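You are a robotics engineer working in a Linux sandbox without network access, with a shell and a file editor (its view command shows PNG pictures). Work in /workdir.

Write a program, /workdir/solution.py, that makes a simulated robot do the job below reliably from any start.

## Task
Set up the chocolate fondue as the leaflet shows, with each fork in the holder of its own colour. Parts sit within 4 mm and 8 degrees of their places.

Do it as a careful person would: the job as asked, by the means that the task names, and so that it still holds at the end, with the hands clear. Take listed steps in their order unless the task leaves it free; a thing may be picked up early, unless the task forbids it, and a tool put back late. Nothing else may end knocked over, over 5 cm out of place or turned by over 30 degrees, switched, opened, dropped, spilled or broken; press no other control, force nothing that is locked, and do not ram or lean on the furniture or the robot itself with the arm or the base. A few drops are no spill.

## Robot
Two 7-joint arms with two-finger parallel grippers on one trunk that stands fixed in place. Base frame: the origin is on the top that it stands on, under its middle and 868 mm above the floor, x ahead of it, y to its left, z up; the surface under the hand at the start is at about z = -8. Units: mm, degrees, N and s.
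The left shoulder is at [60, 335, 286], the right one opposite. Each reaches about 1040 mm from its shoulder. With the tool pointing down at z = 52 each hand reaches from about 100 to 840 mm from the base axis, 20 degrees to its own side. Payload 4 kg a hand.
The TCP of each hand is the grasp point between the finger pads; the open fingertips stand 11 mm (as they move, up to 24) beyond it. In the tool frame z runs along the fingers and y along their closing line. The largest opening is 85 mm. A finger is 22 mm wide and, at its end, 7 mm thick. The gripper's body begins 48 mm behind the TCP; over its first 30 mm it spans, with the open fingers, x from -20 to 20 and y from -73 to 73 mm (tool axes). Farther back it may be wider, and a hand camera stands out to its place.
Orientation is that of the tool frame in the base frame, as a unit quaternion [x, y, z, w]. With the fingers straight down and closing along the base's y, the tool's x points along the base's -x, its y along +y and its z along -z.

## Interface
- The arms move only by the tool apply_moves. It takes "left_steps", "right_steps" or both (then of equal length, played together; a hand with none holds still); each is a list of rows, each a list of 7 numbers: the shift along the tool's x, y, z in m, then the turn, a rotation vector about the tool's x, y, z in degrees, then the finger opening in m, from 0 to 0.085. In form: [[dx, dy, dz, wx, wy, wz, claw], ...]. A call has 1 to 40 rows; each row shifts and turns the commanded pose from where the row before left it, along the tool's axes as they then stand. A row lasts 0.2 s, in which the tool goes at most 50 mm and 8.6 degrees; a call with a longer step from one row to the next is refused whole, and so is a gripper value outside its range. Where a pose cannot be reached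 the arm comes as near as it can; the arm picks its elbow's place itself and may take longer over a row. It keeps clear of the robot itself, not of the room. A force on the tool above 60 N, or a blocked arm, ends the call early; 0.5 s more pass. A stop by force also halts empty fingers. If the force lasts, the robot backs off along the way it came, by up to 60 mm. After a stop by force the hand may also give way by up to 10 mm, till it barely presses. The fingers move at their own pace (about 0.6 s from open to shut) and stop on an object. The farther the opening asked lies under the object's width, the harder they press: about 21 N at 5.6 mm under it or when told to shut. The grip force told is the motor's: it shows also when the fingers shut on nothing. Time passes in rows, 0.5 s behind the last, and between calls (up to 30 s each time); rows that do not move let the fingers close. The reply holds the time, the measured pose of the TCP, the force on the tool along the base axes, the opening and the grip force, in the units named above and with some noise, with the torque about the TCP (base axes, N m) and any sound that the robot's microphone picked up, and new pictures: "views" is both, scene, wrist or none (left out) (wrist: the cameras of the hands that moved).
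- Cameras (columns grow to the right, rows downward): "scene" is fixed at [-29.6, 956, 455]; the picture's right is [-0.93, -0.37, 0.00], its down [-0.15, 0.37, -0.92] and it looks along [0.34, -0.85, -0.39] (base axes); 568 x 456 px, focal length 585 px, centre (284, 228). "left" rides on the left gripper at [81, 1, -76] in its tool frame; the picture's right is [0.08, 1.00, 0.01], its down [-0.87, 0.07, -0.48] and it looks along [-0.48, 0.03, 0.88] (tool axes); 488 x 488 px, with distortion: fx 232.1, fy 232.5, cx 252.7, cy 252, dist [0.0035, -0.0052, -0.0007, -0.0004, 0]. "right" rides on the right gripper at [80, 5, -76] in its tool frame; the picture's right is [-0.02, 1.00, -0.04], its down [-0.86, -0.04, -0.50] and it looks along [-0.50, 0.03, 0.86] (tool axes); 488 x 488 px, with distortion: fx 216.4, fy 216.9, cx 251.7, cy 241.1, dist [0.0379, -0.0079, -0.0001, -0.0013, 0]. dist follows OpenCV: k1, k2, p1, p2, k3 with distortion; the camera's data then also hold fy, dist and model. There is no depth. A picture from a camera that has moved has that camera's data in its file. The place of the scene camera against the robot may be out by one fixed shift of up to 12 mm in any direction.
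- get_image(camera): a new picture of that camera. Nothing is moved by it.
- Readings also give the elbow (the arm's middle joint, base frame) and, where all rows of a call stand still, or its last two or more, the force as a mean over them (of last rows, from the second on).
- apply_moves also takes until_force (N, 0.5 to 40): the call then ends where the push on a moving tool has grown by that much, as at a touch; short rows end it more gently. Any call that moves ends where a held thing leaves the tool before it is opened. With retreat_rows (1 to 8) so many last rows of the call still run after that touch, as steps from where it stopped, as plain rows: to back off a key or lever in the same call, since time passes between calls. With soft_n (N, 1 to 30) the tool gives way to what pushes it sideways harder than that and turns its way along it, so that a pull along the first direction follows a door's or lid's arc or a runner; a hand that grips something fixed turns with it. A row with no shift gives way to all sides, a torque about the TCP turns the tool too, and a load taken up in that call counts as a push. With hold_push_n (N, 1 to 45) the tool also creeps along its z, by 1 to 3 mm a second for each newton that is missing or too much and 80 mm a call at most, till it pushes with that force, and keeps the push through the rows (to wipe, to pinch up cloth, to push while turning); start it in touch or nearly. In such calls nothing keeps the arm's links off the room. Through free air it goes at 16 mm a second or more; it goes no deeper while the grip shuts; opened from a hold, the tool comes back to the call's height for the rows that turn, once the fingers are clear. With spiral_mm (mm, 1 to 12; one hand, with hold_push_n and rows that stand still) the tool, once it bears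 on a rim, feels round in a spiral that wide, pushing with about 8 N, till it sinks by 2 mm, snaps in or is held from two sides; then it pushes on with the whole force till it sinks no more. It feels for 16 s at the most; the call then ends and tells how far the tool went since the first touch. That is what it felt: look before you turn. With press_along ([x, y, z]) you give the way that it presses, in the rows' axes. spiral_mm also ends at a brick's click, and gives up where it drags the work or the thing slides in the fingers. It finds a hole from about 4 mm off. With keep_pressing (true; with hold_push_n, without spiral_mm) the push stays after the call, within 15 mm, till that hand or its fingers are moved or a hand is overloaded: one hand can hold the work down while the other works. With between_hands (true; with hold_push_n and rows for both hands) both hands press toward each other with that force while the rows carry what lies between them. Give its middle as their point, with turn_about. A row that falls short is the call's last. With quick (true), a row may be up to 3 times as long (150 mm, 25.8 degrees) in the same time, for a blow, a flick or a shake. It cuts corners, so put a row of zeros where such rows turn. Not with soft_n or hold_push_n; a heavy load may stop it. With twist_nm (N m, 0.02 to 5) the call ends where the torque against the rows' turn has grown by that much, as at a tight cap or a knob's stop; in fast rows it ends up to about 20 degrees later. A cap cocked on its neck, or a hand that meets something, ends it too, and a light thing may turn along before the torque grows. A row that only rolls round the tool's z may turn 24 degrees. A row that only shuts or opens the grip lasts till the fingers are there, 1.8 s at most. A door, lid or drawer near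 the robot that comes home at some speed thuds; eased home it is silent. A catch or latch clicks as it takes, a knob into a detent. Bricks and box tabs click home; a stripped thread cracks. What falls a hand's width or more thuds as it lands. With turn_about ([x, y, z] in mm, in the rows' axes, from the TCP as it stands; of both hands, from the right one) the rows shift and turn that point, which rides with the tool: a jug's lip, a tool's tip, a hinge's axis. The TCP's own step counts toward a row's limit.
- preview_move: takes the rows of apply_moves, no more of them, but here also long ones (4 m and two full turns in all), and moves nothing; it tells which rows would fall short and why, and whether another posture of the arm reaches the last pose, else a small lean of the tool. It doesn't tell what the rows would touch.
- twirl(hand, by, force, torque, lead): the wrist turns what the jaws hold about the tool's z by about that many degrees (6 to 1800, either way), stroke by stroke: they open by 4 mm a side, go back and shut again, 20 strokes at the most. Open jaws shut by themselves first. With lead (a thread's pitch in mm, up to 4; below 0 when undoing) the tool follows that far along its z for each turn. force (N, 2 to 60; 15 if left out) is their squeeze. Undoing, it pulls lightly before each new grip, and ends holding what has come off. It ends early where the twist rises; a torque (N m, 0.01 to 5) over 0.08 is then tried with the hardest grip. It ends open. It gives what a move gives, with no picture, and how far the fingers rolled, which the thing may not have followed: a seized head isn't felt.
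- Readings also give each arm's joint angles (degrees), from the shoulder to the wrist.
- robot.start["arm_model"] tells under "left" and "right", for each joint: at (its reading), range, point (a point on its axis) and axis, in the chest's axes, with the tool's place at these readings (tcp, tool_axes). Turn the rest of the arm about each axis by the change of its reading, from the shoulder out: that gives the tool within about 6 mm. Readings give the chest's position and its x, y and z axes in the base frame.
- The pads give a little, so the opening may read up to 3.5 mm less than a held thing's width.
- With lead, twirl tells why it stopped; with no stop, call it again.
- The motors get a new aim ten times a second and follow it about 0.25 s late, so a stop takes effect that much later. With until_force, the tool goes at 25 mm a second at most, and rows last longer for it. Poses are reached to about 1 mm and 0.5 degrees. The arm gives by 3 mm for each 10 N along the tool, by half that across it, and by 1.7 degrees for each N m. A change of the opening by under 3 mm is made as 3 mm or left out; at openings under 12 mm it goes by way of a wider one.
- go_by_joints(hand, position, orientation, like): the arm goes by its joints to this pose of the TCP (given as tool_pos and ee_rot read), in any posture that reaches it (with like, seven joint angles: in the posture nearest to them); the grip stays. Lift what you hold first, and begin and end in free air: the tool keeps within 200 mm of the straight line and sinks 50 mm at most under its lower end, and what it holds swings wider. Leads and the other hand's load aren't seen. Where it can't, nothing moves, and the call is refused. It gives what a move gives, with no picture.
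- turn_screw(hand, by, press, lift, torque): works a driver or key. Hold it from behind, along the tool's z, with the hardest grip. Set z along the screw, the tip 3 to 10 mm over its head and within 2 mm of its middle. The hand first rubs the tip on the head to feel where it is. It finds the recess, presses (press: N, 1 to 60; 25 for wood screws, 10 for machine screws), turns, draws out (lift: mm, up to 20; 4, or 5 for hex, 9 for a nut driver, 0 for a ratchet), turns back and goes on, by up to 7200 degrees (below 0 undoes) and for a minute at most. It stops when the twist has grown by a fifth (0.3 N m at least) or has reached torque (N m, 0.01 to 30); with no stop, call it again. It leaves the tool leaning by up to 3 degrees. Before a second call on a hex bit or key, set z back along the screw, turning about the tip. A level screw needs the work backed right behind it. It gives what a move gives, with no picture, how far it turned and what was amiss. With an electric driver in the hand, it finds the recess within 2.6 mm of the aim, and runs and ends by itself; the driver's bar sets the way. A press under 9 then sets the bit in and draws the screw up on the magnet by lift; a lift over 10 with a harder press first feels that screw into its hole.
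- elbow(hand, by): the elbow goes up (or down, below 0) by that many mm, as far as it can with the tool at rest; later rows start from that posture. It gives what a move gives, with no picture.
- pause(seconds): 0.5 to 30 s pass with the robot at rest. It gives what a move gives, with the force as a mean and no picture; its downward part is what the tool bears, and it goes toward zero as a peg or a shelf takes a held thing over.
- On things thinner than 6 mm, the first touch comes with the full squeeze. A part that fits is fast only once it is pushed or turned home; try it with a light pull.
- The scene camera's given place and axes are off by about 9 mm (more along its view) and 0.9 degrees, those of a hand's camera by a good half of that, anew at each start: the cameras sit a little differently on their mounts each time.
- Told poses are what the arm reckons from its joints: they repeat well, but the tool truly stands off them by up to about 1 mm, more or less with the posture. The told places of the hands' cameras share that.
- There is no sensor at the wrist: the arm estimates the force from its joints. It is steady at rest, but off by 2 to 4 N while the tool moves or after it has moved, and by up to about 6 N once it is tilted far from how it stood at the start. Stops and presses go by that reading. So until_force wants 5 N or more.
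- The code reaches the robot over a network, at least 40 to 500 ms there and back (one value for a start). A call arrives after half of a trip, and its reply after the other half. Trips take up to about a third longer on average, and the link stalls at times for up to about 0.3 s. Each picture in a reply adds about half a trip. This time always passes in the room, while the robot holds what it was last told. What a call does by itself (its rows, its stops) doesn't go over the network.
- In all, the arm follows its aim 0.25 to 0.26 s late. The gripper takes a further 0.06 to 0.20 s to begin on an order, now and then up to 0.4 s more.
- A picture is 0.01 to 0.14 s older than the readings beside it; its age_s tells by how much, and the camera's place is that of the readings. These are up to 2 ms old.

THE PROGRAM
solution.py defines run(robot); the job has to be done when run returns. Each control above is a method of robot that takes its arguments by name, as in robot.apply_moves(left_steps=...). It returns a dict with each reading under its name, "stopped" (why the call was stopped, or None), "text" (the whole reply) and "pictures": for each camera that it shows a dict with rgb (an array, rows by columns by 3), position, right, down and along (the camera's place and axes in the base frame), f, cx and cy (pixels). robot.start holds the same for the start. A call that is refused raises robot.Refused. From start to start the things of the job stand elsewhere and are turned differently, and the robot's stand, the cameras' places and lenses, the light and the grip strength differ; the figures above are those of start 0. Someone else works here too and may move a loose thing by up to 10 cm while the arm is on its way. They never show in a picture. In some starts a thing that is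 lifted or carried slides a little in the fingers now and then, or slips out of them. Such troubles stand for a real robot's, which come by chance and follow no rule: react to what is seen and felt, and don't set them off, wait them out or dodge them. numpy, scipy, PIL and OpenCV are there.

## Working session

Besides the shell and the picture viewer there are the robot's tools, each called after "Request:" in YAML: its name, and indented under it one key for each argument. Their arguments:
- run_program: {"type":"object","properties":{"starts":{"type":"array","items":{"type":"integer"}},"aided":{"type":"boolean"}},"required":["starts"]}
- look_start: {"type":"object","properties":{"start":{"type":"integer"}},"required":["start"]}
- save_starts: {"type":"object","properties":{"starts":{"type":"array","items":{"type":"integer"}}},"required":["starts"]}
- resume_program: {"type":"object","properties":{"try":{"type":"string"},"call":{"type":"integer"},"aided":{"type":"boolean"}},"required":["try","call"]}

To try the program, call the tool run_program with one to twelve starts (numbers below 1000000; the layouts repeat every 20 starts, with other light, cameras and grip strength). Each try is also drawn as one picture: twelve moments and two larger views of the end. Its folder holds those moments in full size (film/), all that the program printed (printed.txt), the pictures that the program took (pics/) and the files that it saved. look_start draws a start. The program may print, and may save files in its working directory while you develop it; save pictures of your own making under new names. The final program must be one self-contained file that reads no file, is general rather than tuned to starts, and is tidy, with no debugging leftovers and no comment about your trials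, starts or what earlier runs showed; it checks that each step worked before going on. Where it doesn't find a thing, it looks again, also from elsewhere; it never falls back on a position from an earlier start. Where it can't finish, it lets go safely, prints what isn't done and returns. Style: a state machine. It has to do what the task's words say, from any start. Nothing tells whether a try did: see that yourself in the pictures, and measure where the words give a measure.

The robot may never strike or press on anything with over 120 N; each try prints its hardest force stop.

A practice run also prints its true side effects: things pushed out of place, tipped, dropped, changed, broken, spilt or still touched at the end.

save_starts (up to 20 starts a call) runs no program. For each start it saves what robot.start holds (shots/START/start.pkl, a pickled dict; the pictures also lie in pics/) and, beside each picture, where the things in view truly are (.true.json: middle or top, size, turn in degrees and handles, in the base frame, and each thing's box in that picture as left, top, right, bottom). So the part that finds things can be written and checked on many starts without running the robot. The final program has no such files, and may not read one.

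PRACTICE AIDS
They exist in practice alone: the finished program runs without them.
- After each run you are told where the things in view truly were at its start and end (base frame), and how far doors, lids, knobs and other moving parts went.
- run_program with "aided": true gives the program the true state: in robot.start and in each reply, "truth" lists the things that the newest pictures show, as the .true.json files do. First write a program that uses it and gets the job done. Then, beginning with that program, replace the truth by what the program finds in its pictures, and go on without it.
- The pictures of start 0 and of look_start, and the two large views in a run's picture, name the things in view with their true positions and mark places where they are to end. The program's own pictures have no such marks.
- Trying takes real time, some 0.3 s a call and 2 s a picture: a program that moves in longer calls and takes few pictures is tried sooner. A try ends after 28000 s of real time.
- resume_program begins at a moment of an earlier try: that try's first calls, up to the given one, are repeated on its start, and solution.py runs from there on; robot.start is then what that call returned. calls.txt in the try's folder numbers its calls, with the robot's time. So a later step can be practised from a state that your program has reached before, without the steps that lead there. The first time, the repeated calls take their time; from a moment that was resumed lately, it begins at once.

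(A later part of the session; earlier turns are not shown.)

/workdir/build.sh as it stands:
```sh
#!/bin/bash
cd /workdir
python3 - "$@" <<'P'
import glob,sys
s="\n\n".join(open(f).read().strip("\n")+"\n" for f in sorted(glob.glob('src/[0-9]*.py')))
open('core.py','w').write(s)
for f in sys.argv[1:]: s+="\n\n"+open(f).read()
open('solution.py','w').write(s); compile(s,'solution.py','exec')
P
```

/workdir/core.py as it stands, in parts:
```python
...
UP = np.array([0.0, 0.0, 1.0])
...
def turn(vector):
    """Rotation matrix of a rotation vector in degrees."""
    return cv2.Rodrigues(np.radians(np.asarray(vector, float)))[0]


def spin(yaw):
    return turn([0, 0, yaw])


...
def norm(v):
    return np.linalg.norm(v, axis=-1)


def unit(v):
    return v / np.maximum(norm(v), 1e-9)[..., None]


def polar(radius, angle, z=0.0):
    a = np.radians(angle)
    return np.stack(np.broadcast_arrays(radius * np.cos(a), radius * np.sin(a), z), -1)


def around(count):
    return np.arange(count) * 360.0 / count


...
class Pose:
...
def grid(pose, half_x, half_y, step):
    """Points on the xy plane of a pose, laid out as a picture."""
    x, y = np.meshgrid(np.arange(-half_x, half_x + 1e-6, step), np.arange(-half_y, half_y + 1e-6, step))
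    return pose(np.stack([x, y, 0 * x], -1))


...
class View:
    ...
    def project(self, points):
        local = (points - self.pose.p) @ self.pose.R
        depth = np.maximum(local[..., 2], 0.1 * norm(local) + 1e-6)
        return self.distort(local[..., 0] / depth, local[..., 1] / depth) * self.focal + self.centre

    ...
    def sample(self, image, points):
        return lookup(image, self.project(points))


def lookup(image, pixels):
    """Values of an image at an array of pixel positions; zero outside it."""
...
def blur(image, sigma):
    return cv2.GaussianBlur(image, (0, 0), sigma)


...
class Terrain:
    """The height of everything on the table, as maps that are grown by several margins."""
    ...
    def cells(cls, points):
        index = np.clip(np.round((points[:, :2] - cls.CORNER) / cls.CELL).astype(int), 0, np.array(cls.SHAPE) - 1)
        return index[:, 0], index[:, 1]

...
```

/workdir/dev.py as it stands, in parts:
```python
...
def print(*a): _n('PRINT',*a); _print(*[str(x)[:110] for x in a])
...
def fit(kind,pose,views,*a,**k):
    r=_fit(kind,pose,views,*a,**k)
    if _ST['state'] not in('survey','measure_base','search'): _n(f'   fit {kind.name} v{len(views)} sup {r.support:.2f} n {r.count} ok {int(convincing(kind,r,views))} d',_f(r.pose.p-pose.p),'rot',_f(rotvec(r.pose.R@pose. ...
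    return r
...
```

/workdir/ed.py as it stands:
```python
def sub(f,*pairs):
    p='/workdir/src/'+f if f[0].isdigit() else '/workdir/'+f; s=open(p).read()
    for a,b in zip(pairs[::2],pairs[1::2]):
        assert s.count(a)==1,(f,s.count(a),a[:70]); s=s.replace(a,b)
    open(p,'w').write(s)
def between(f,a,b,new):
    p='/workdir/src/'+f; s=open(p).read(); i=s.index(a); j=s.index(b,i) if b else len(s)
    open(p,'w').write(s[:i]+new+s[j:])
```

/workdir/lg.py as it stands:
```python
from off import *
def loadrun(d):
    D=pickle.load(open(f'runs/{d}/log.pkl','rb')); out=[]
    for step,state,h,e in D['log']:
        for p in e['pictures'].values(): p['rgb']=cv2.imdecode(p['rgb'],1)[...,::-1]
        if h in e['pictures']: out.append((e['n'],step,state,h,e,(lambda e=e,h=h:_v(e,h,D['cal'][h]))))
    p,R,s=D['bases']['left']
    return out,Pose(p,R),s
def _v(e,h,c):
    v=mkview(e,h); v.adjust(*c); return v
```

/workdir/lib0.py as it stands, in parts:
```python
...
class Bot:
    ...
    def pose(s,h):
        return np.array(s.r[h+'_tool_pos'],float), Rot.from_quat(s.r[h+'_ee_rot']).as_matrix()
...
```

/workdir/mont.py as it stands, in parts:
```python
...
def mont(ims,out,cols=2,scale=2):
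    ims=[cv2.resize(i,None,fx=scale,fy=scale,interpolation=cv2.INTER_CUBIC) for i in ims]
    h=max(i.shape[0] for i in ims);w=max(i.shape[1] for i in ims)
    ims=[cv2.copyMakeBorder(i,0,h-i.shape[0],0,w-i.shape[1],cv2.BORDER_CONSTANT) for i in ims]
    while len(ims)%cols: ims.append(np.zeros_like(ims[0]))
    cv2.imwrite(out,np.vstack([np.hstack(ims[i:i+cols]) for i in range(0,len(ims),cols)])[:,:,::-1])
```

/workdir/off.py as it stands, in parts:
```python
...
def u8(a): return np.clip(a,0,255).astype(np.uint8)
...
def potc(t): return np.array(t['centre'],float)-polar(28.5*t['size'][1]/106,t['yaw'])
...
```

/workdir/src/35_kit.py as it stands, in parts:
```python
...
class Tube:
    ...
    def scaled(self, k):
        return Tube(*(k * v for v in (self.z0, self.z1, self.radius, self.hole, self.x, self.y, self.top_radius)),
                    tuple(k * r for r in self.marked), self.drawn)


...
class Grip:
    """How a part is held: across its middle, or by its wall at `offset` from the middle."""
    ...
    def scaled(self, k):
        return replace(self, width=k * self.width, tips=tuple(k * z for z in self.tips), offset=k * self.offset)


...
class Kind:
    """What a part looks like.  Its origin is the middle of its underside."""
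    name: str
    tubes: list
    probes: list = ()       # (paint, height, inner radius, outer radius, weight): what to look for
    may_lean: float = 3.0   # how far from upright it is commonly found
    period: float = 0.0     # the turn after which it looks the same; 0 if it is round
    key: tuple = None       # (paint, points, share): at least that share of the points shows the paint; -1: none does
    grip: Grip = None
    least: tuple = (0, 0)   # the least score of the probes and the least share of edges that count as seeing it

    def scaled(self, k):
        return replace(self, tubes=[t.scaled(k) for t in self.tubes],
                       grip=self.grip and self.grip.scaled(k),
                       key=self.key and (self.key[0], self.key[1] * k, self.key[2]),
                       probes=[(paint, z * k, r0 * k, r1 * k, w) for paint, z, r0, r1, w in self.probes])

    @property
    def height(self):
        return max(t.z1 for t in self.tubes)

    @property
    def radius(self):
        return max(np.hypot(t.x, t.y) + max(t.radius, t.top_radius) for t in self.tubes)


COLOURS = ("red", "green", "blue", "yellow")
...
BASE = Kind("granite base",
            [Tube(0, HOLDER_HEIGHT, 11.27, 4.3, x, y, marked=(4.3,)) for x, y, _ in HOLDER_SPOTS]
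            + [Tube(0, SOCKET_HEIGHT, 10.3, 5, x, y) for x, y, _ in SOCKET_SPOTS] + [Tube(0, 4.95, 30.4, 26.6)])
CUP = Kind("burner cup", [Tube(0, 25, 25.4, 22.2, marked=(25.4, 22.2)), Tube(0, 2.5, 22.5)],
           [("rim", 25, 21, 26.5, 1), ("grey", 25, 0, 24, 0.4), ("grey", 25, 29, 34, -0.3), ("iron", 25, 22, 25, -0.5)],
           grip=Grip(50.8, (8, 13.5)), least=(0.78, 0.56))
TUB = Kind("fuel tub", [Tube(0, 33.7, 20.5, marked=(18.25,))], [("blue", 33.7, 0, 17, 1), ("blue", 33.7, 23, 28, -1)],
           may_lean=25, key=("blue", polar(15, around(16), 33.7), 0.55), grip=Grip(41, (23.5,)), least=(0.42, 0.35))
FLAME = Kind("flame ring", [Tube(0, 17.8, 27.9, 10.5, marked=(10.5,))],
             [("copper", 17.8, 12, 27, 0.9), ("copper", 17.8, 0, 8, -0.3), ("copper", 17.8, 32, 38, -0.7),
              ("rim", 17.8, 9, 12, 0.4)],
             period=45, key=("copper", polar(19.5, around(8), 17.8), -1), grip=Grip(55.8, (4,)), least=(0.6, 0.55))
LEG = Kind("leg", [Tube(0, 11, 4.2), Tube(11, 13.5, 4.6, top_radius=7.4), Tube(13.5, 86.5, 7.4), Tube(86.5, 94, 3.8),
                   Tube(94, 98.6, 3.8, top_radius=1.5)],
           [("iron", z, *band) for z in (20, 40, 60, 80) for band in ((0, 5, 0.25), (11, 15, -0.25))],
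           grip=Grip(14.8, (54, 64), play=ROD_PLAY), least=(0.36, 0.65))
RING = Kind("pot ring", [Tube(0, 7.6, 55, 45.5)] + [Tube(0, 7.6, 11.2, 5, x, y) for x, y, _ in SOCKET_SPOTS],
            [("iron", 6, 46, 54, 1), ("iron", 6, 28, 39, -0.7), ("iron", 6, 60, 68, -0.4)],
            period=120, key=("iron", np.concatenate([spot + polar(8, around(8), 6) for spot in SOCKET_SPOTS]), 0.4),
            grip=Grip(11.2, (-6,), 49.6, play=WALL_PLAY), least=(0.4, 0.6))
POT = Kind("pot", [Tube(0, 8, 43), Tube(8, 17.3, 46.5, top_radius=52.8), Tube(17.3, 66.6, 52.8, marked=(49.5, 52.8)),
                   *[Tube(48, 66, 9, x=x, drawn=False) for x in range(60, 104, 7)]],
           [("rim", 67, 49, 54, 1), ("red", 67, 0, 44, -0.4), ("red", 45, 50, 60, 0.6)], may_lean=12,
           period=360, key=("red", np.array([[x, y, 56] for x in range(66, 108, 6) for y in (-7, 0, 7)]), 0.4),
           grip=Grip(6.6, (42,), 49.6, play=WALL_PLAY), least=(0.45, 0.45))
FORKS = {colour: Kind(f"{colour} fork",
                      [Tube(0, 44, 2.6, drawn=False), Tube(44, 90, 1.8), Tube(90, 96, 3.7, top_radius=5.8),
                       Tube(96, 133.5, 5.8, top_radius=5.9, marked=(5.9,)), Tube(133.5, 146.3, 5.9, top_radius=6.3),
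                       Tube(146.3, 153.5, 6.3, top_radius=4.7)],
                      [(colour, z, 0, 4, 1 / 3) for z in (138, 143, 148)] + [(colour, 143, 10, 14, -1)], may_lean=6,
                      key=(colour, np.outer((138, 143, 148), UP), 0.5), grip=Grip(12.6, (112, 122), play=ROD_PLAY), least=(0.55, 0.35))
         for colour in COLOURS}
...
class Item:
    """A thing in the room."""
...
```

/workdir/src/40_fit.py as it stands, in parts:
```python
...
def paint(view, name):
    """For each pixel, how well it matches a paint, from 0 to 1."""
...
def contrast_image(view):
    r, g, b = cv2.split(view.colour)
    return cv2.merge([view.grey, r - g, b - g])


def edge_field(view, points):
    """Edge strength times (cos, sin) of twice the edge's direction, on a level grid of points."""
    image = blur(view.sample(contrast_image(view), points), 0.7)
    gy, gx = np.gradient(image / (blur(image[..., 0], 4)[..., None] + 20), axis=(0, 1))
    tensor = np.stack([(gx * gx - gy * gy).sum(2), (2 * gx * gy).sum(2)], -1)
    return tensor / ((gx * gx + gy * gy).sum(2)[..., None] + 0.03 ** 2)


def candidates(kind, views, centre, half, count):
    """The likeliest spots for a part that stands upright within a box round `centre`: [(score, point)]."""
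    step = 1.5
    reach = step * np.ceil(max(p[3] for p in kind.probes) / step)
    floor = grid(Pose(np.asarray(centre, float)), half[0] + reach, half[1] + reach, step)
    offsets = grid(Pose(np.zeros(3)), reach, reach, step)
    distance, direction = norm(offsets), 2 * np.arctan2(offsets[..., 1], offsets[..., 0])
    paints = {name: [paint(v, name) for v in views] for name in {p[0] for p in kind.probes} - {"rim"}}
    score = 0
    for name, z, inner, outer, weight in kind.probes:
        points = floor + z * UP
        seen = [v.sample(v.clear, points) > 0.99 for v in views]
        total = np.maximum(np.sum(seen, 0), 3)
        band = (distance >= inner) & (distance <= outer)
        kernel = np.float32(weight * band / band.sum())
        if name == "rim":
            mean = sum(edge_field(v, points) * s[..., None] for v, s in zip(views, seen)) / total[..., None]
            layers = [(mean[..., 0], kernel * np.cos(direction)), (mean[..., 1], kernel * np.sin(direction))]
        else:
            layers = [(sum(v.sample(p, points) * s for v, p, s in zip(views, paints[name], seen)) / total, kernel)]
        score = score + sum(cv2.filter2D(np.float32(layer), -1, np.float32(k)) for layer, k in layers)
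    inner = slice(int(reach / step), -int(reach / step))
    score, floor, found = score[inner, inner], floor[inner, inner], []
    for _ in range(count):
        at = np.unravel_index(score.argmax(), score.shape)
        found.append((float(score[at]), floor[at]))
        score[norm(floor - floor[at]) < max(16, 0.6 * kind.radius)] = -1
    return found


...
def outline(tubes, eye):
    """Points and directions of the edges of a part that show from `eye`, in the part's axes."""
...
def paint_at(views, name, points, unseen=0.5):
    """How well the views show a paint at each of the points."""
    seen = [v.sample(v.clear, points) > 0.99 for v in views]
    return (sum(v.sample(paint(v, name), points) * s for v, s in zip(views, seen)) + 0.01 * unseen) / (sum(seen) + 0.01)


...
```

Request:
run_program:
  starts: [20,22,25,27,28,30]
  aided: true

```text
start 20: the program ran to its end; ended at 534 s after 263 calls; force stops 0; side effects: none; picture: runs/015_start20/film.png
truly, at the start (base frame, mm): burner cup middle [225.0, 268.0, 16.0], turned 160.0 degrees; fuel paste tub middle [269.0, 489.0, 20.0], turned 49.0 degrees; flame ring middle [203.0, 465.0, 13.0], turned -59.0 degrees; iron leg middle [261.0, 240.0, 53.0], turned -100.0 degrees; iron leg middle [313.0, 238.0, 53.0], turned -110.0 degrees; iron leg middle [378.0, 233.0, 53.0], turned -121.0 degrees; pot ring middle [318.0, 389.0, 19.0], turned 20.0 degrees; chocolate pot middle [452.0, -234.0, 37.0], turned 86.0 degrees; green dipping fork middle [241.0, -126.0, 80.0], turned 170.0 degrees; red dipping fork middle [244.0, -185.0, 80.0], turned -87.0 degrees; blue dipping fork middle [248.0, -244.0, 80.0], turned -87.0 degrees; yellow dipping fork middle [251.0, -303.0, 80.0],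 turned -87.0 degrees; nutcracker lever middle [639.0, 396.0, 211.0], turned to -0.0 degrees (shut 0.0, open 62.0); citrus press lever middle [630.0, 646.0, 332.0], turned to -0.0 degrees (shut 0.0, open 65.0); leaflet middle [586.0, 79.0, 124.0], turned -89.0 degrees; granite base middle [283.0, 75.0, 32.0], turned -87.0 degrees
truly, at the end (base frame, mm): burner cup middle [228.0, 246.0, 16.0], turned 148.0 degrees; fuel paste tub middle [254.0, 541.0, 13.0], turned 128.0 degrees; flame ring middle [280.0, 301.0, 13.0], turned -64.0 degrees; iron leg middle [294.0, 98.0, 34.0], turned 130.0 degrees; iron leg middle [229.0, 149.0, 29.0], turned -61.0 degrees; iron leg middle [369.0, 209.0, 53.0], turned -129.0 degrees; pot ring middle [283.0, 314.0, 17.0], turned 50.0 degrees; chocolate pot middle [398.0, -192.0, 37.0], turned 111.0 degrees; green dipping fork middle [165.0, -174.0, 4.0], turned 115.0 degrees; red dipping fork middle [165.0, -225.0, 4.0], turned -60.0 degrees; blue dipping fork middle [263.0, -86.0, 27.0], turned 175.0 degrees; yellow dipping fork middle [198.0, 245.0, 19.0], turned 24.0 degrees; juice glass middle [223.0, 583.0, 33.0], turned 94.0 degrees; orange half middle [338.0, 599.0, 22.0], turned 93.0 degrees; juice glass middle [217.0, 682.0, 33.0], turned 93.0 degrees; orange half middle [333.0, 678.0, 22.0], turned 93.0 degrees
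truly, parts that move: nutcracker lever turns from 0 (shut) to 62 (open) degrees: -0 at the start, -0 to -0 on the way, -0 at the end; citrus press lever turns from 0 (shut) to 65 (open) degrees: -0 at the start, -0 to -0 on the way, -0 at the end; nut mill crank turns from 0 (shut) to 360 (open) degrees: 0 at the start, 0 to 0 on the way, 0 at the end; oat flaker crank turns from 0 (shut) to 360 (open) degrees: 0 at the start, 0 to 0 on the way, 0 at the end
The fondue is set up.

start 22: the program ran to its end; ended at 662 s after 268 calls; force stops 0; side effects: none; picture: runs/015_start22/film.png
truly, at the start (base frame, mm): burner cup middle [217.0, 314.0, 15.0], turned -118.0 degrees; fuel paste tub middle [254.0, 547.0, 19.0], turned 75.0 degrees; flame ring middle [225.0, 437.0, 12.0], turned -139.0 degrees; iron leg middle [268.0, 307.0, 51.0], turned 104.0 degrees; iron leg middle [339.0, 324.0, 51.0], turned -35.0 degrees; iron leg middle [375.0, 297.0, 51.0], turned 120.0 degrees; pot ring middle [347.0, 422.0, 18.0], turned -86.0 degrees; chocolate pot middle [397.0, -228.0, 36.0], turned 64.0 degrees; green dipping fork middle [256.0, -76.0, 78.0], turned -86.0 degrees; red dipping fork middle [260.0, -135.0, 78.0], turned -86.0 degrees; blue dipping fork middle [264.0, -193.0, 78.0], turned -86.0 degrees; yellow dipping fork middle [269.0, -252.0, 78.0], turned -86.0 degrees; nutcracker lever middle [649.0, 450.0, 216.0], turned to -0.0 degrees (shut 0.0, open 62.0); citrus press lever middle [631.0, 699.0, 315.0], turned to -0.0 degrees (shut 0.0, open 65.0); leaflet middle [579.0, 85.0, 123.0], turned -88.0 degrees; granite base middle [296.0, 124.0, 31.0], turned -86.0 degrees
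truly, at the end (base frame, mm): burner cup middle [214.0, 313.0, 15.0], turned -122.0 degrees; fuel paste tub middle [303.0, 333.0, 22.0], turned 154.0 degrees; flame ring middle [245.0, 357.0, 12.0], turned -176.0 degrees; iron leg middle [264.0, 283.0, 19.0], turned -11.0 degrees; iron leg middle [368.0, 286.0, 18.0], turned -161.0 degrees; iron leg middle [403.0, 246.0, 10.0], turned 56.0 degrees; pot ring middle [362.0, 371.0, 27.0], turned -118.0 degrees; chocolate pot middle [396.0, -144.0, 36.0], turned 107.0 degrees; green dipping fork middle [245.0, 10.0, 38.0], turned 139.0 degrees; red dipping fork middle [370.0, 157.0, 30.0], turned 171.0 degrees; blue dipping fork middle [314.0, -17.0, 26.0], turned 173.0 degrees; yellow dipping fork middle [240.0, 4.0, 35.0], turned -154.0 degrees; juice glass middle [229.0, 630.0, 31.0], turned 94.0 degrees; orange half middle [343.0, 649.0, 21.0], turned 94.0 degrees; juice glass middle [222.0, 730.0, 31.0], turned 94.0 degrees; orange half middle [337.0, 727.0, 21.0], turned 94.0 degrees
truly, parts that move: nutcracker lever turns from 0 (shut) to 62 (open) degrees: -0 at the start, -0 to -0 on the way, -0 at the end; citrus press lever turns from 0 (shut) to 65 (open) degrees: -0 at the start, -0 to -0 on the way, -0 at the end; linen drawer slides from 0 (shut) to 361 (open) mm: 0 at the start, 0 to 0 on the way, 0 at the end; fondue fork drawer slides from 0 (shut) to 361 (open) mm: 0 at the start, 0 to 0 on the way, 0 at the end; oat flaker crank turns from 0 (shut) to 360 (open) degrees: 0 at the start, 0 to 0 on the way, 0 at the end
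leg 3: something is in the way
The fondue is set up.

start 25: the program ran to its end; ended at 584 s after 274 calls; force stops 0; side effects: cf cup was dropped, not set down; cf leg1 was dropped, not set down; cf leg0 was dropped, not set down; picture: runs/015_start25/film.png
truly, at the start (base frame, mm): burner cup middle [251.0, 148.0, 14.0], turned 70.0 degrees; fuel paste tub middle [318.0, 362.0, 18.0], turned 116.0 degrees; flame ring middle [247.0, 299.0, 11.0], turned 31.0 degrees; iron leg middle [321.0, 154.0, 49.0], turned -142.0 degrees; iron leg middle [369.0, 132.0, 49.0], turned 76.0 degrees; iron leg middle [394.0, 118.0, 49.0], turned 79.0 degrees; pot ring middle [394.0, 247.0, 17.0], turned -96.0 degrees; chocolate pot middle [302.0, -430.0, 34.0], turned -47.0 degrees; green dipping fork middle [226.0, -208.0, 75.0], turned -96.0 degrees; red dipping fork middle [220.0, -264.0, 75.0], turned -96.0 degrees; blue dipping fork middle [215.0, -320.0, 75.0], turned -96.0 degrees; yellow dipping fork middle [209.0, -377.0, 75.0], turned -96.0 degrees; nutcracker lever middle [693.0, 235.0, 192.0], turned to -0.0 degrees (shut 0.0, open 62.0); citrus press lever middle [729.0, 483.0, 333.0], turned to -0.0 degrees (shut 0.0, open 65.0); leaflet middle [600.0, -60.0, 123.0], turned -108.0 degrees; orange half middle [431.0, 478.0, 22.0], turned 84.0 degrees
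truly, at the end (base frame, mm): burner cup middle [249.0, 148.0, 14.0], turned 75.0 degrees; fuel paste tub middle [290.0, 169.0, 22.0], turned -160.0 degrees; flame ring middle [264.0, 61.0, 46.0], turned -38.0 degrees; iron leg middle [292.0, -34.0, 31.0], turned -168.0 degrees; iron leg middle [371.0, 126.0, 49.0], turned 50.0 degrees; iron leg middle [323.0, 39.0, 26.0], turned -63.0 degrees; pot ring middle [372.0, 194.0, 16.0], turned -89.0 degrees; chocolate pot middle [294.0, -255.0, 36.0], turned -66.0 degrees; green dipping fork middle [161.0, -206.0, 3.0], turned -63.0 degrees; red dipping fork middle [221.0, -266.0, 75.0], turned -93.0 degrees; blue dipping fork middle [266.0, -220.0, 7.0], turned -30.0 degrees; yellow dipping fork middle [343.0, -366.0, 8.0], turned 88.0 degrees; juice glass middle [316.0, 484.0, 33.0], turned 84.0 degrees; orange half middle [431.0, 478.0, 22.0], turned 84.0 degrees; juice glass middle [326.0, 584.0, 33.0], turned 84.0 degrees; orange half middle [440.0, 562.0, 22.0], turned 84.0 degrees
truly, parts that move: nutcracker lever turns from 0 (shut) to 62 (open) degrees: -0 at the start, -0 to -0 on the way, -0 at the end; citrus press lever turns from 0 (shut) to 65 (open) degrees: -0 at the start, -0 to -0 on the way, -0 at the end; oat flaker crank turns from 0 (shut) to 360 (open) degrees: 0 at the start, 0 to 0 on the way, 0 at the end
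The fondue is set up.

start 27: the program ran to its end; ended at 534 s after 259 calls; force stops 0; side effects: none; picture: runs/015_start27/film.png
truly, at the start (base frame, mm): burner cup middle [237.0, 287.0, 18.0], turned 79.0 degrees; fuel paste tub middle [235.0, 357.0, 22.0], turned -71.0 degrees; flame ring middle [232.0, 463.0, 14.0], turned -88.0 degrees; iron leg middle [304.0, 262.0, 53.0], turned 15.0 degrees; iron leg middle [332.0, 257.0, 53.0], turned -1.0 degrees; iron leg middle [423.0, 238.0, 53.0], turned 8.0 degrees; pot ring middle [372.0, 383.0, 21.0], turned -90.0 degrees; chocolate pot middle [377.0, -202.0, 38.0], turned 106.0 degrees; green dipping fork middle [243.0, -100.0, 80.0], turned 48.0 degrees; red dipping fork middle [244.0, -158.0, 80.0], turned -90.0 degrees; blue dipping fork middle [243.0, -217.0, 80.0], turned -90.0 degrees; yellow dipping fork middle [243.0, -275.0, 80.0], turned -90.0 degrees; citrus press lever middle [680.0, 640.0, 328.0], turned to -0.0 degrees (shut 0.0, open 65.0); orange half middle [386.0, 608.0, 25.0], turned 90.0 degrees; juice glass middle [251.0, 592.0, 39.0], turned 116.0 degrees; orange half middle [387.0, 692.0, 25.0], turned 90.0 degrees
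truly, at the end (base frame, mm): burner cup middle [281.0, 164.0, 45.0], turned 49.0 degrees; fuel paste tub middle [235.0, 356.0, 22.0], turned -73.0 degrees; flame ring middle [232.0, 462.0, 14.0], turned -88.0 degrees; iron leg middle [320.0, 216.0, 30.0], turned 164.0 degrees; iron leg middle [281.0, 239.0, 25.0], turned -179.0 degrees; iron leg middle [300.0, 90.0, 35.0], turned -42.0 degrees; pot ring middle [329.0, 297.0, 26.0], turned -53.0 degrees; chocolate pot middle [415.0, -42.0, 41.0], turned -64.0 degrees; green dipping fork middle [145.0, -23.0, -1.0], turned 7.0 degrees; red dipping fork middle [342.0, 117.0, 28.0], turned -170.0 degrees; blue dipping fork middle [272.0, -18.0, 28.0], turned -20.0 degrees; yellow dipping fork middle [243.0, -275.0, 80.0], turned -90.0 degrees; juice glass middle [251.0, 592.0, 39.0], turned 116.0 degrees; orange half middle [386.0, 608.0, 25.0], turned 90.0 degrees; juice glass middle [272.0, 703.0, 39.0], turned 90.0 degrees; orange half middle [387.0, 692.0, 25.0], turned 90.0 degrees
truly, parts that move: citrus press lever turns from 0 (shut) to 65 (open) degrees: -0 at the start, -0 to -0 on the way, -0 at the end; nutcracker lever turns from 0 (shut) to 62 (open) degrees: -0 at the start, -0 to -0 on the way, -0 at the end; oat flaker crank turns from 0 (shut) to 360 (open) degrees: 0 at the start, 0 to 0 on the way, 0 at the end
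The fondue is set up.

start 28: the program ran to its end; ended at 548 s after 265 calls; force stops 0; side effects: none; picture: runs/015_start28/film.png
truly, at the start (base frame, mm): burner cup middle [210.0, 111.0, 15.0], turned -80.0 degrees; fuel paste tub middle [180.0, 204.0, 19.0], turned -81.0 degrees; flame ring middle [167.0, 341.0, 12.0], turned -156.0 degrees; iron leg middle [297.0, 102.0, 50.0], turned -163.0 degrees; iron leg middle [331.0, 139.0, 50.0], turned 98.0 degrees; iron leg middle [397.0, 103.0, 50.0], turned 55.0 degrees; pot ring middle [331.0, 235.0, 18.0], turned -83.0 degrees; chocolate pot middle [385.0, -274.0, 35.0], turned 128.0 degrees; green dipping fork middle [267.0, -248.0, 76.0], turned -83.0 degrees; red dipping fork middle [273.0, -304.0, 76.0], turned -83.0 degrees; blue dipping fork middle [280.0, -361.0, 76.0], turned -83.0 degrees; yellow dipping fork middle [287.0, -417.0, 76.0], turned -83.0 degrees; nutcracker lever middle [631.0, 288.0, 217.0], turned to -0.0 degrees (shut 0.0, open 62.0); leaflet middle [587.0, -99.0, 124.0], turned -90.0 degrees; nutcracker middle [597.0, 284.0, 32.0], turned -83.0 degrees; granite base middle [295.0, -55.0, 30.0], turned -83.0 degrees
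truly, at the end (base frame, mm): burner cup middle [256.0, 109.0, 22.0], turned 76.0 degrees; fuel paste tub middle [267.0, 166.0, 19.0], turned 108.0 degrees; flame ring middle [166.0, 340.0, 12.0], turned -157.0 degrees; iron leg middle [297.0, 99.0, 50.0], turned 175.0 degrees; iron leg middle [363.0, 15.0, 27.0], turned 24.0 degrees; iron leg middle [397.0, 102.0, 50.0], turned 26.0 degrees; pot ring middle [334.0, 234.0, 18.0], turned -82.0 degrees; chocolate pot middle [365.0, -232.0, 41.0], turned 109.0 degrees; green dipping fork middle [198.0, -183.0, 4.0], turned 18.0 degrees; red dipping fork middle [301.0, -281.0, 8.0], turned 12.0 degrees; blue dipping fork middle [298.0, -256.0, 11.0], turned 167.0 degrees; yellow dipping fork middle [287.0, -417.0, 76.0], turned -81.0 degrees; juice glass middle [207.0, 421.0, 35.0], turned 94.0 degrees; orange half middle [316.0, 470.0, 22.0], turned 97.0 degrees; juice glass middle [191.0, 547.0, 35.0], turned 97.0 degrees; orange half middle [307.0, 551.0, 22.0], turned 97.0 degrees
truly, parts that move: nutcracker lever turns from 0 (shut) to 62 (open) degrees: -0 at the start, -0 to -0 on the way, -0 at the end; oat flaker crank turns from 0 (shut) to 360 (open) degrees: 0 at the start, 0 to 0 on the way, 0 at the end
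The fondue is set up.

start 30: the program ran to its end; ended at 512 s after 261 calls; force stops 0; side effects: cf leg0 was dropped, not set down; cf leg2 was dropped, not set down; cf cup was dropped, not set down; picture: runs/015_start30/film.png
truly, at the start (base frame, mm): burner cup middle [246.0, 383.0, 20.0], turned 88.0 degrees; fuel paste tub middle [216.0, 232.0, 24.0], turned 128.0 degrees; flame ring middle [197.0, 164.0, 16.0], turned 12.0 degrees; iron leg middle [258.0, 162.0, 56.0], turned 83.0 degrees; iron leg middle [292.0, 135.0, 56.0], turned -123.0 degrees; iron leg middle [377.0, 129.0, 56.0], turned -52.0 degrees; pot ring middle [313.0, 274.0, 23.0], turned -85.0 degrees; chocolate pot middle [344.0, -383.0, 40.0], turned -134.0 degrees; green dipping fork middle [230.0, -229.0, 83.0], turned -85.0 degrees; red dipping fork middle [235.0, -288.0, 83.0], turned -85.0 degrees; blue dipping fork middle [240.0, -347.0, 83.0], turned -85.0 degrees; yellow dipping fork middle [246.0, -406.0, 83.0], turned -85.0 degrees; citrus press lever middle [596.0, 554.0, 340.0], turned to -0.0 degrees (shut 0.0, open 65.0); nutcracker lever middle [612.0, 305.0, 217.0], turned to -0.0 degrees (shut 0.0, open 62.0); leaflet middle [544.0, -70.0, 128.0], turned -87.0 degrees; citrus press middle [555.0, 551.0, 96.0], turned -85.0 degrees
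truly, at the end (base frame, mm): burner cup middle [254.0, 184.0, 20.0], turned 129.0 degrees; fuel paste tub middle [215.0, 236.0, 24.0], turned 127.0 degrees; flame ring middle [195.0, 162.0, 16.0], turned 11.0 degrees; iron leg middle [279.0, 8.0, 37.0], turned 28.0 degrees; iron leg middle [301.0, 63.0, 32.0], turned 62.0 degrees; iron leg middle [361.0, 102.0, 56.0], turned -81.0 degrees; pot ring middle [316.0, 273.0, 23.0], turned -84.0 degrees; chocolate pot middle [342.0, -356.0, 40.0], turned -113.0 degrees; green dipping fork middle [225.0, -160.0, 33.0], turned 18.0 degrees; red dipping fork middle [227.0, -175.0, 29.0], turned 46.0 degrees; blue dipping fork middle [349.0, -152.0, 13.0], turned 116.0 degrees; yellow dipping fork middle [245.0, -404.0, 83.0], turned -84.0 degrees; juice glass middle [190.0, 478.0, 34.0], turned 95.0 degrees; orange half middle [304.0, 494.0, 26.0], turned 95.0 degrees; orange half middle [297.0, 578.0, 26.0], turned 95.0 degrees; juice glass middle [181.0, 578.0, 34.0], turned 95.0 degrees
truly, parts that move: citrus press lever turns from 0 (shut) to 65 (open) degrees: -0 at the start, -0 to -0 on the way, -0 at the end; nutcracker lever turns from 0 (shut) to 62 (open) degrees: -0 at the start, -0 to -0 on the way, -0 at the end; oat flaker crank turns from 0 (shut) to 360 (open) degrees: 0 at the start, 0 to 0 on the way, 0 at the end
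fuel tub: the fingers shut to 44.8 mm
The fondue is set up.
```

```bash
cd /workdir; cat > drop.py <<'E'
from lg import *
RUNS=(20,22,25,27,28,30)
def scene(r):
    L,b,s=loadrun(f'015_start{r}'); V={z:[mk() for n,step,state,h,e,mk in L if step==z] for z in('left','middle','right')}; T={}
    for n,step,state,h,e,mk in L:
        if step in V:
            for t in e['truth']:
                if 'tilt' in t and any(k in t['name'] for k in('cup','fuel','flame','iron leg','pot','dip')) and not any(k[0]==t['name'] and norm(np.array(k[1])-t['centre'])<6 for k in T): T[t['name'],tuple(t['centre'])]=t
    return V,b,s,list(T.values())
if __name__=='__main__':
    ims=[]
    for r in RUNS:
        V,b,s,T=scene(r); print(r,' '.join(f"{t['name'].split()[0][:4]}:{t['tilt']}" for t in sorted(T,key=lambda t:t['name'])))
        if r in(20,22,27): ims+=[u8(V[z][i].colour)[:360] for z,i in(('left',3),('middle',3),('right',5))]
    mont(ims,'v/a.png',3,1)
E
python3 drop.py
```

```text
20 blue:89 burn:0 choc:0 flam:0 fuel:90 gree:94 iron:99 iron:90 iron:0 pot:9 red:94 yell:80
22 blue:89 burn:0 choc:0 flam:0 fuel:90 gree:99 iron:106 iron:77 iron:90 pot:22 red:108 yell:97
25 blue:88 burn:0 choc:11 flam:90 fuel:90 gree:95 iron:88 iron:9 iron:90 pot:10 red:1 yell:89
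27 blue:89 burn:30 choc:20 flam:0 fuel:0 gree:89 iron:88 iron:71 iron:90 pot:18 red:89 yell:0
28 blue:91 burn:162 choc:5 flam:0 fuel:180 gree:95 iron:0 iron:90 iron:0 pot:0 red:88 yell:0
30 blue:89 burn:0 choc:0 flam:0 fuel:0 gree:91 iron:81 iron:90 iron:0 pot:0 red:87 yell:2
```

View /workdir/v/a.png

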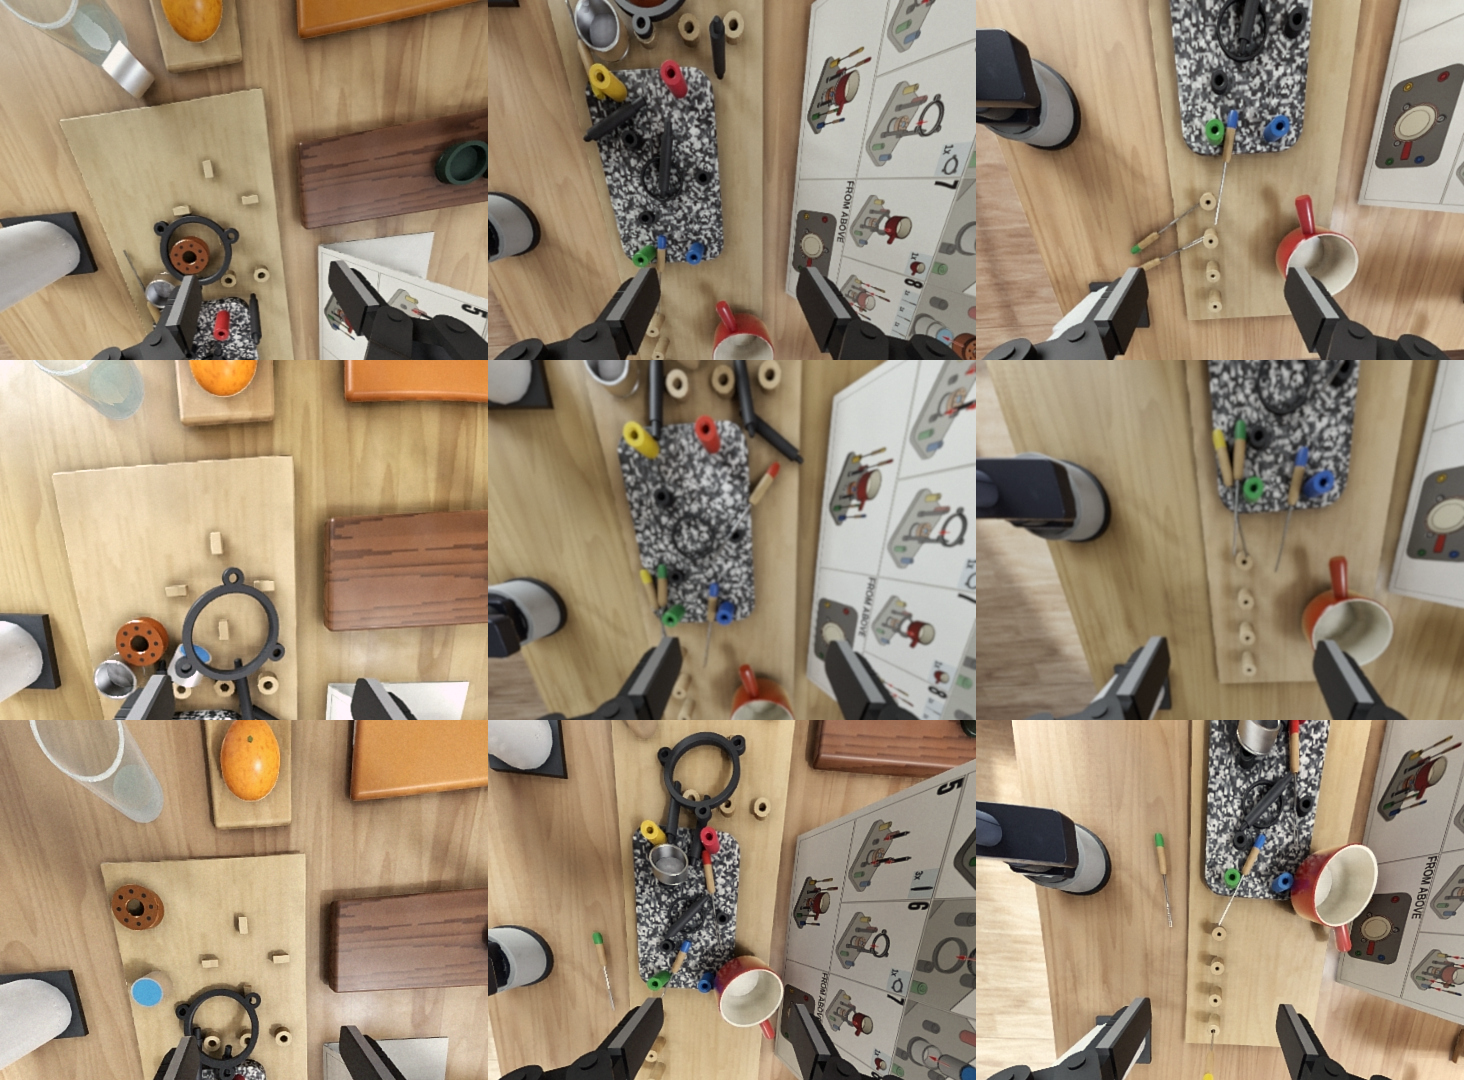

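```bash
cd /workdir && python3 - <<'E'
from ed import *
sub('40_fit.py','''def edge_field(view, points):
    """Edge strength times (cos, sin) of twice the edge's direction, on a level grid of points."""
    image = blur(view.sample(contrast_image(view), points), 0.7)
''','''def edge_field(image):
    """Edge strength times (cos, sin) of twice the direction across the edge."""
    image = blur(image, 0.7)
''','''            mean = sum(edge_field(v, points) * s[..., None] for v, s in zip(views, seen)) / total[..., None]
''','''            mean = sum(edge_field(v.sample(contrast_image(v), points)) * s[..., None]
                       for v, s in zip(views, seen)) / total[..., None]
''')
E
cat > src/42_tumbled.py <<'E'
# ---------------------------------------------------------------- parts that have fallen

class Likeness:
    """Rates many guesses at once of where a part's middle is and which way its axis points."""
    POINTS = 40

    def __init__(self, kind, views):
        self.views = views
        middle = kind.height / 2 * UP
        tubes = [t for t in kind.tubes if not (t.x or t.y)]
        outlines = [outline(tubes, middle + polar(300, a)[[1, 2, 0]]) for a in range(5, 180, 10)]
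        picks = [np.linspace(0, len(points) - 1, self.POINTS).astype(int) for points, _ in outlines]
        self.outlines = np.array([[p[k] - middle, p[k] + d[k] - middle] for (p, d), k in zip(outlines, picks)])
        self.probes = [(name, polar((inner + outer) / 2, around(6 if outer > 6 else 1), z) - middle, weight)
                       for name, z, inner, outer, weight in kind.probes if name != "rim"]
        self.edges = [blur(edge_field(contrast_image(v)), 1) * v.clear[..., None] for v in views]
        self.paints = {name: [blur(paint(v, name), 1) * v.clear for v in views] for name, _, _ in self.probes}

    def __call__(self, middles, axes):
        total, seen = 0, 0
        for k, view in enumerate(self.views):
            toward = unit(view.pose.p - middles)
            side = unit(np.cross(axes, toward))
            facing = np.stack([np.cross(side, axes), side, axes], 1)
            aspect = np.degrees(np.arccos(0.999 * (toward * axes).sum(1))).astype(int) // 10
            pixels = view.project(middles[:, None, None] + self.outlines[aspect] @ facing[:, None])
            x, y = np.moveaxis(unit(pixels[:, 1] - pixels[:, 0]), -1, 0)
            edges = lookup(self.edges[k], pixels[:, 0])
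            total += 2 * (edges[..., 0] * (y * y - x * x) - edges[..., 1] * 2 * x * y).mean(1)
            for name, points, weight in self.probes:
                total += weight * view.sample(self.paints[name][k], middles[:, None] + points @ facing).mean(1)
            seen += lookup(view.clear, pixels[:, 0]).mean(1)
        return total / np.maximum(seen, 3)


def fallen_poses(kind, views, space, count=5):
    """Likely poses, in any posture, of a part that shows its paint at some of the points of `space`."""
    dice, likeness = np.random.default_rng(0), Likeness(kind, views)
    name, z, radius = kind.coat
    evidence = paint_at(views, name, space, unseen=0) ** 6 + 1e-9
    tries = 40000
    axes = unit(dice.normal(size=(tries, 3)))
    middles = (space[dice.choice(len(space), tries, p=evidence / evidence.sum())]
               - (dice.uniform(*z, (tries, 1)) - kind.height / 2) * axes
               + radius * unit(np.cross(axes, dice.normal(size=(tries, 3)))))
    scores = np.concatenate([likeness(middles[k:k + 4000], axes[k:k + 4000]) for k in range(0, tries, 4000)])
    reach = max(kind.height / 2, kind.tubes[0].radius)
    for keep, step in zip(np.geomspace(4000, 300, 40).astype(int), np.geomspace(5, 0.5, 40)):
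        best = np.argsort(-scores)[:keep]
        middles, axes, scores = middles[best], axes[best], scores[best]
        turned = unit(axes + dice.normal(0, step / reach, (keep, 3)))
        shifted = (middles + dice.normal(0, 0.4 * step, (keep, 3)) + dice.normal(0, step, (keep, 1)) * axes
                   + dice.uniform(-0.5, 0.5, (keep, 1)) * kind.height * (turned - axes))
        new = likeness(shifted, turned)
        better = new > scores
        middles[better], axes[better], scores[better] = shifted[better], turned[better], new[better]
    found = []
    while len(found) < count and scores.max() > 0:
        k = scores.argmax()
        R = spin(np.degrees(np.arctan2(axes[k, 1], axes[k, 0]))) @ turn([0, np.degrees(np.arccos(axes[k, 2])), 0])
        found.append((scores[k], Pose(middles[k] - kind.height / 2 * axes[k], R)))
        scores[norm(middles - middles[k]) + reach * norm(axes - axes[k]) < 12] = 0
    return found
E
python3 - <<'E'
from ed import *
sub('35_kit.py','''    grip: Grip = None
''','''    coat: tuple = None      # (paint, range of heights, radius): where that paint shows from any side
    grip: Grip = None
''','''                       key=self.key and''','''                       coat=self.coat and (self.coat[0], np.multiply(self.coat[1], k), self.coat[2] * k),
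                       key=self.key and''',
'grip=Grip(50.8','coat=("grey", (2, 23), 20), grip=Grip(50.8','grip=Grip(41,','coat=("grey", (3, 30), 12),\n           grip=Grip(41,',
'grip=Grip(55.8','coat=("copper", (3, 15), 19),\n             grip=Grip(55.8','grip=Grip(14.8','coat=("iron", (15, 85), 0), grip=Grip(14.8',
'grip=Grip(11.2','coat=("iron", (2, 6), 50), grip=Grip(11.2','grip=Grip(6.6','coat=("red", (15, 60), 53), grip=Grip(6.6',
' grip=Grip(12.6',' coat=(colour, (136, 151), 0),\n                      grip=Grip(12.6')
E
./build.sh dev.py; cat > t18.py <<'E'
from drop import *
import sys,time
KINDS=[(CUP,'cup'),(TUB,'fuel'),(FLAME,'flame'),(LEG,'leg'),(RING,'pot ring'),(POT,'chocolate pot')]+[(FORKS[c],c+' dip') for c in COLOURS]
for r in map(int,sys.argv[2:]):
  V,b,s,T=scene(r); zb=b.p[2]-18.2*s; base=Item(BASE.scaled(s),b); ter=Terrain(np.full(Terrain.SHAPE,-50,np.float32),[base])
  for kind,name in [KINDS[int(i)] for i in sys.argv[1]]:
    K=kind.scaled(s); TT=[t for t in T if name in t['name']]
    Z={'left':330,'middle':0,'right':-300}
    for z in {min(Z,key=lambda z:abs(b.p[1]+Z[z]-t['centre'][1])) for t in TT if t['tilt']>8}:
      t0=time.time()
      sp=np.concatenate([grid(Pose(np.array([300,b.p[1]+Z[z],zb+h])),190,220,4).reshape(-1,3) for h in range(-8,75,5)])
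      sp=sp[sp[:,2]>ter.maps[1][ter.cells(sp)]]
      o=[]
      for sc,p in fallen_poses(K,V[z],sp):
        f=fit(K,p,V[z],(4,4,4,6,6,0),others=[base]); c=f.pose(K.height/2*UP); t=min(TT,key=lambda t:norm(c-t['centre']))
        o.append(f"{sc:.2f}/{f.support:.2f}(d{norm(c-(potc(t) if kind is POT else t['centre'])):.0f} l{f.pose.lean-t['tilt']:.0f})")
      print(r,name[:5],z[0],[t['tilt'] for t in TT],' '.join(o),round(time.time()-t0),flush=True)
E
export OMP_NUM_THREADS=1; (python3 t18.py 0123456789 20 25 28 > o1.txt &) ; python3 t18.py 0123456789 22 27 30 > o2.txt; sleep 5; cat o1.txt o2.txt
```

```text
20 fuel l [90] 1.35/0.70(d299 l62) 1.28/0.70(d298 l58) 1.28/0.65(d298 l-55) 1.25/0.67(d296 l59) 1.23/0.63(d301 l57) 5
20 leg m [99, 90, 0] 2.31/1.00(d1 l0) 2.19/0.89(d1 l180) 2.06/0.81(d9 l179) 2.02/0.78(d10 l1) 1.85/0.50(d11 l4) 5
20 pot r l [9] 2.32/0.65(d9 l-0) 2.28/0.67(d9 l162) 2.10/0.46(d10 l-3) 2.01/0.53(d10 l163) 1.99/0.54(d10 l161) 5
20 red d r [94] 1.69/0.89(d2 l2) 1.68/0.84(d5 l5) 1.61/0.47(d114 l-61) 1.59/0.85(d1 l-1) 1.54/0.49(d106 l-71) 5
20 green r [94] 1.79/0.89(d3 l3) 1.71/0.89(d1 l0) 1.70/0.79(d9 l7) 1.60/0.79(d5 l-5) 1.59/0.62(d18 l13) 5
20 blue  r [89] 1.45/0.92(d1 l1) 1.39/0.87(d3 l4) 1.37/0.56(d71 l-68) 1.35/0.53(d78 l-72) 1.35/0.50(d66 l-64) 5
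20 yello l [80] 1.38/0.50(d54 l46) 1.38/0.48(d46 l40) 1.36/0.54(d44 l34) 1.35/0.51(d55 l41) 1.35/0.49(d58 l50) 5
25 fuel l [90] 2.03/0.89(d1 l-1) 1.65/0.51(d7 l2) 1.51/0.40(d9 l-5) 1.50/0.51(d4 l80) 1.43/0.41(d7 l-14) 5
25 flame m [90] 1.35/0.86(d1 l-0) 1.35/0.88(d0 l0) 1.03/0.61(d10 l-4) 1.00/0.62(d9 l22) 0.99/0.57(d9 l10) 5
25 leg m [88, 9, 90] 1.71/0.85(d3 l162) 1.70/0.92(d1 l-0) 1.65/0.71(d12 l-0) 1.62/0.74(d10 l163) 1.43/0.68(d18 l5) 5
25 pot r l [10] 2.17/0.66(d9 l160) 2.07/0.75(d9 l0) 1.88/0.44(d11 l-1) 1.84/0.46(d9 l154) 1.78/0.48(d9 l155) 5
25 choco r [11] 1.65/0.94(d20 l159) 1.47/0.71(d7 l2) 1.46/0.74(d20 l158) 1.41/0.71(d7 l-2) 1.40/0.65(d20 l136) 5
25 green r [95] 1.65/0.39(d68 l65) 1.63/0.88(d1 l1) 1.61/0.42(d78 l61) 1.60/0.65(d14 l11) 1.56/0.62(d34 l28) 4
25 blue  r [88] 1.57/0.37(d253 l80) 1.53/0.34(d249 l87) 1.52/0.37(d255 l74) 1.50/0.42(d241 l79) 1.49/0.36(d237 l74) 4
25 yello r [89] 1.45/0.43(d67 l60) 1.44/0.66(d7 l-5) 1.41/0.42(d60 l53) 1.40/0.35(d70 l67) 1.38/0.61(d3 l4) 4
28 cup m [162] 1.54/0.62(d1 l-153) 1.42/0.56(d6 l-148) 1.41/0.76(d3 l14) 1.39/0.68(d2 l-10) 1.38/0.74(d2 l-44) 5
28 fuel l [180] 1.28/0.73(d1 l-179) 1.24/0.85(d2 l-2) 1.07/0.50(d4 l-162) 1.06/0.51(d3 l-162) 1.05/0.48(d5 l-162) 5
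28 leg m [0, 90, 0] 2.29/0.97(d3 l0) 2.25/0.91(d4 l179) 2.14/0.88(d5 l179) 2.12/0.68(d23 l0) 2.12/0.98(d2 l0) 6
22 fuel l [90] 1.30/0.70(d91 l55) 1.27/0.68(d1 l1) 1.22/0.64(d92 l-56) 1.19/0.56(d91 l52) 1.17/0.61(d93 l50) 5
22 leg m [106, 77, 90] 1.52/0.46(d158 l-51) 1.51/0.47(d157 l-39) 1.49/0.51(d153 l-52) 1.49/0.44(d163 l-51) 1.48/0.63(d5 l-11) 5
22 pot r l [22] 2.05/0.66(d8 l136) 1.99/0.80(d8 l0) 1.59/0.42(d9 l141) 1.58/0.44(d10 l-4) 1.58/0.48(d10 l5) 5
22 red d m [108] 1.68/0.44(d52 l40) 1.67/0.49(d41 l34) 1.67/0.52(d30 l23) 1.65/0.53(d36 l31) 1.65/0.47(d40 l30) 5
22 green m [99] 1.70/0.51(d67 l-57) 1.68/0.53(d68 l-60) 1.66/0.52(d83 l-77) 1.64/0.47(d62 l-59) 1.62/0.44(d75 l-73) 5
22 blue  m [89] 1.47/0.48(d73 l-62) 1.46/0.49(d107 l71) 1.45/0.50(d87 l-73) 1.45/0.58(d32 l-30) 1.43/0.51(d55 l-48) 5
22 yello m [97] 1.66/0.42(d61 l-55) 1.60/0.45(d55 l-50) 1.58/0.42(d52 l-48) 1.56/0.44(d48 l-45) 1.53/0.39(d69 l-67) 5
27 cup m [30] 1.15/0.90(d1 l-0) 0.99/0.72(d7 l112) 0.99/0.71(d7 l-5) 0.96/0.78(d6 l103) 0.96/0.81(d5 l131) 5
27 leg m [88, 71, 90] 1.54/0.58(d192 l-1) 1.52/0.57(d187 l-13) 1.50/0.39(d193 l44) 1.47/0.56(d189 l41) 1.47/0.62(d192 l18) 5
27 pot r l [18] 2.04/0.68(d10 l142) 2.02/0.68(d9 l0) 1.92/0.63(d10 l-2) 1.90/0.67(d10 l139) 1.87/0.58(d10 l5) 5
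27 choco m [20] 1.55/0.79(d7 l1) 1.34/0.59(d6 l-9) 1.31/0.56(d7 l-1) 1.26/0.57(d13 l116) 1.23/0.47(d5 l-3) 4
27 red d m [89] 1.53/0.66(d285 l-29) 1.49/0.59(d92 l76) 1.48/0.66(d280 l-26) 1.45/0.59(d293 l-31) 1.45/0.67(d286 l-25) 4
27 green m [89] 1.77/0.66(d51 l-38) 1.76/0.61(d45 l-39) 1.75/0.62(d31 l-27) 1.75/0.67(d27 l-21) 1.75/0.67(d43 l-33) 4
27 blue  m [89] 1.50/0.65(d32 l-30) 1.50/0.63(d41 l-38) 1.47/0.63(d50 l-46) 1.44/0.60(d31 l-27) 1.43/0.80(d1 l-0) 4
30 leg m [81, 90, 0] 2.15/0.90(d4 l180) 2.12/0.98(d1 l0) 2.01/0.73(d22 l1) 1.96/0.67(d23 l180) 1.91/0.68(d11 l1) 5
30 red d m [87] 1.69/0.55(d81 l-62) 1.63/0.47(d88 l-64) 1.61/0.41(d78 l-53) 1.61/0.43(d75 l-57) 1.60/0.46(d93 l-77) 4
30 green m [91] 1.64/0.51(d72 l-65) 1.58/0.55(d58 l-51) 1.56/0.57(d66 l-62) 1.54/0.61(d26 l-24) 1.52/0.52(d55 l-46) 4
30 blue  m [89] 1.54/0.29(d93 l-64) 1.53/0.45(d81 l-65) 1.53/0.36(d95 l-69) 1.52/0.38(d115 l-54) 1.52/0.30(d104 l-71) 5
```

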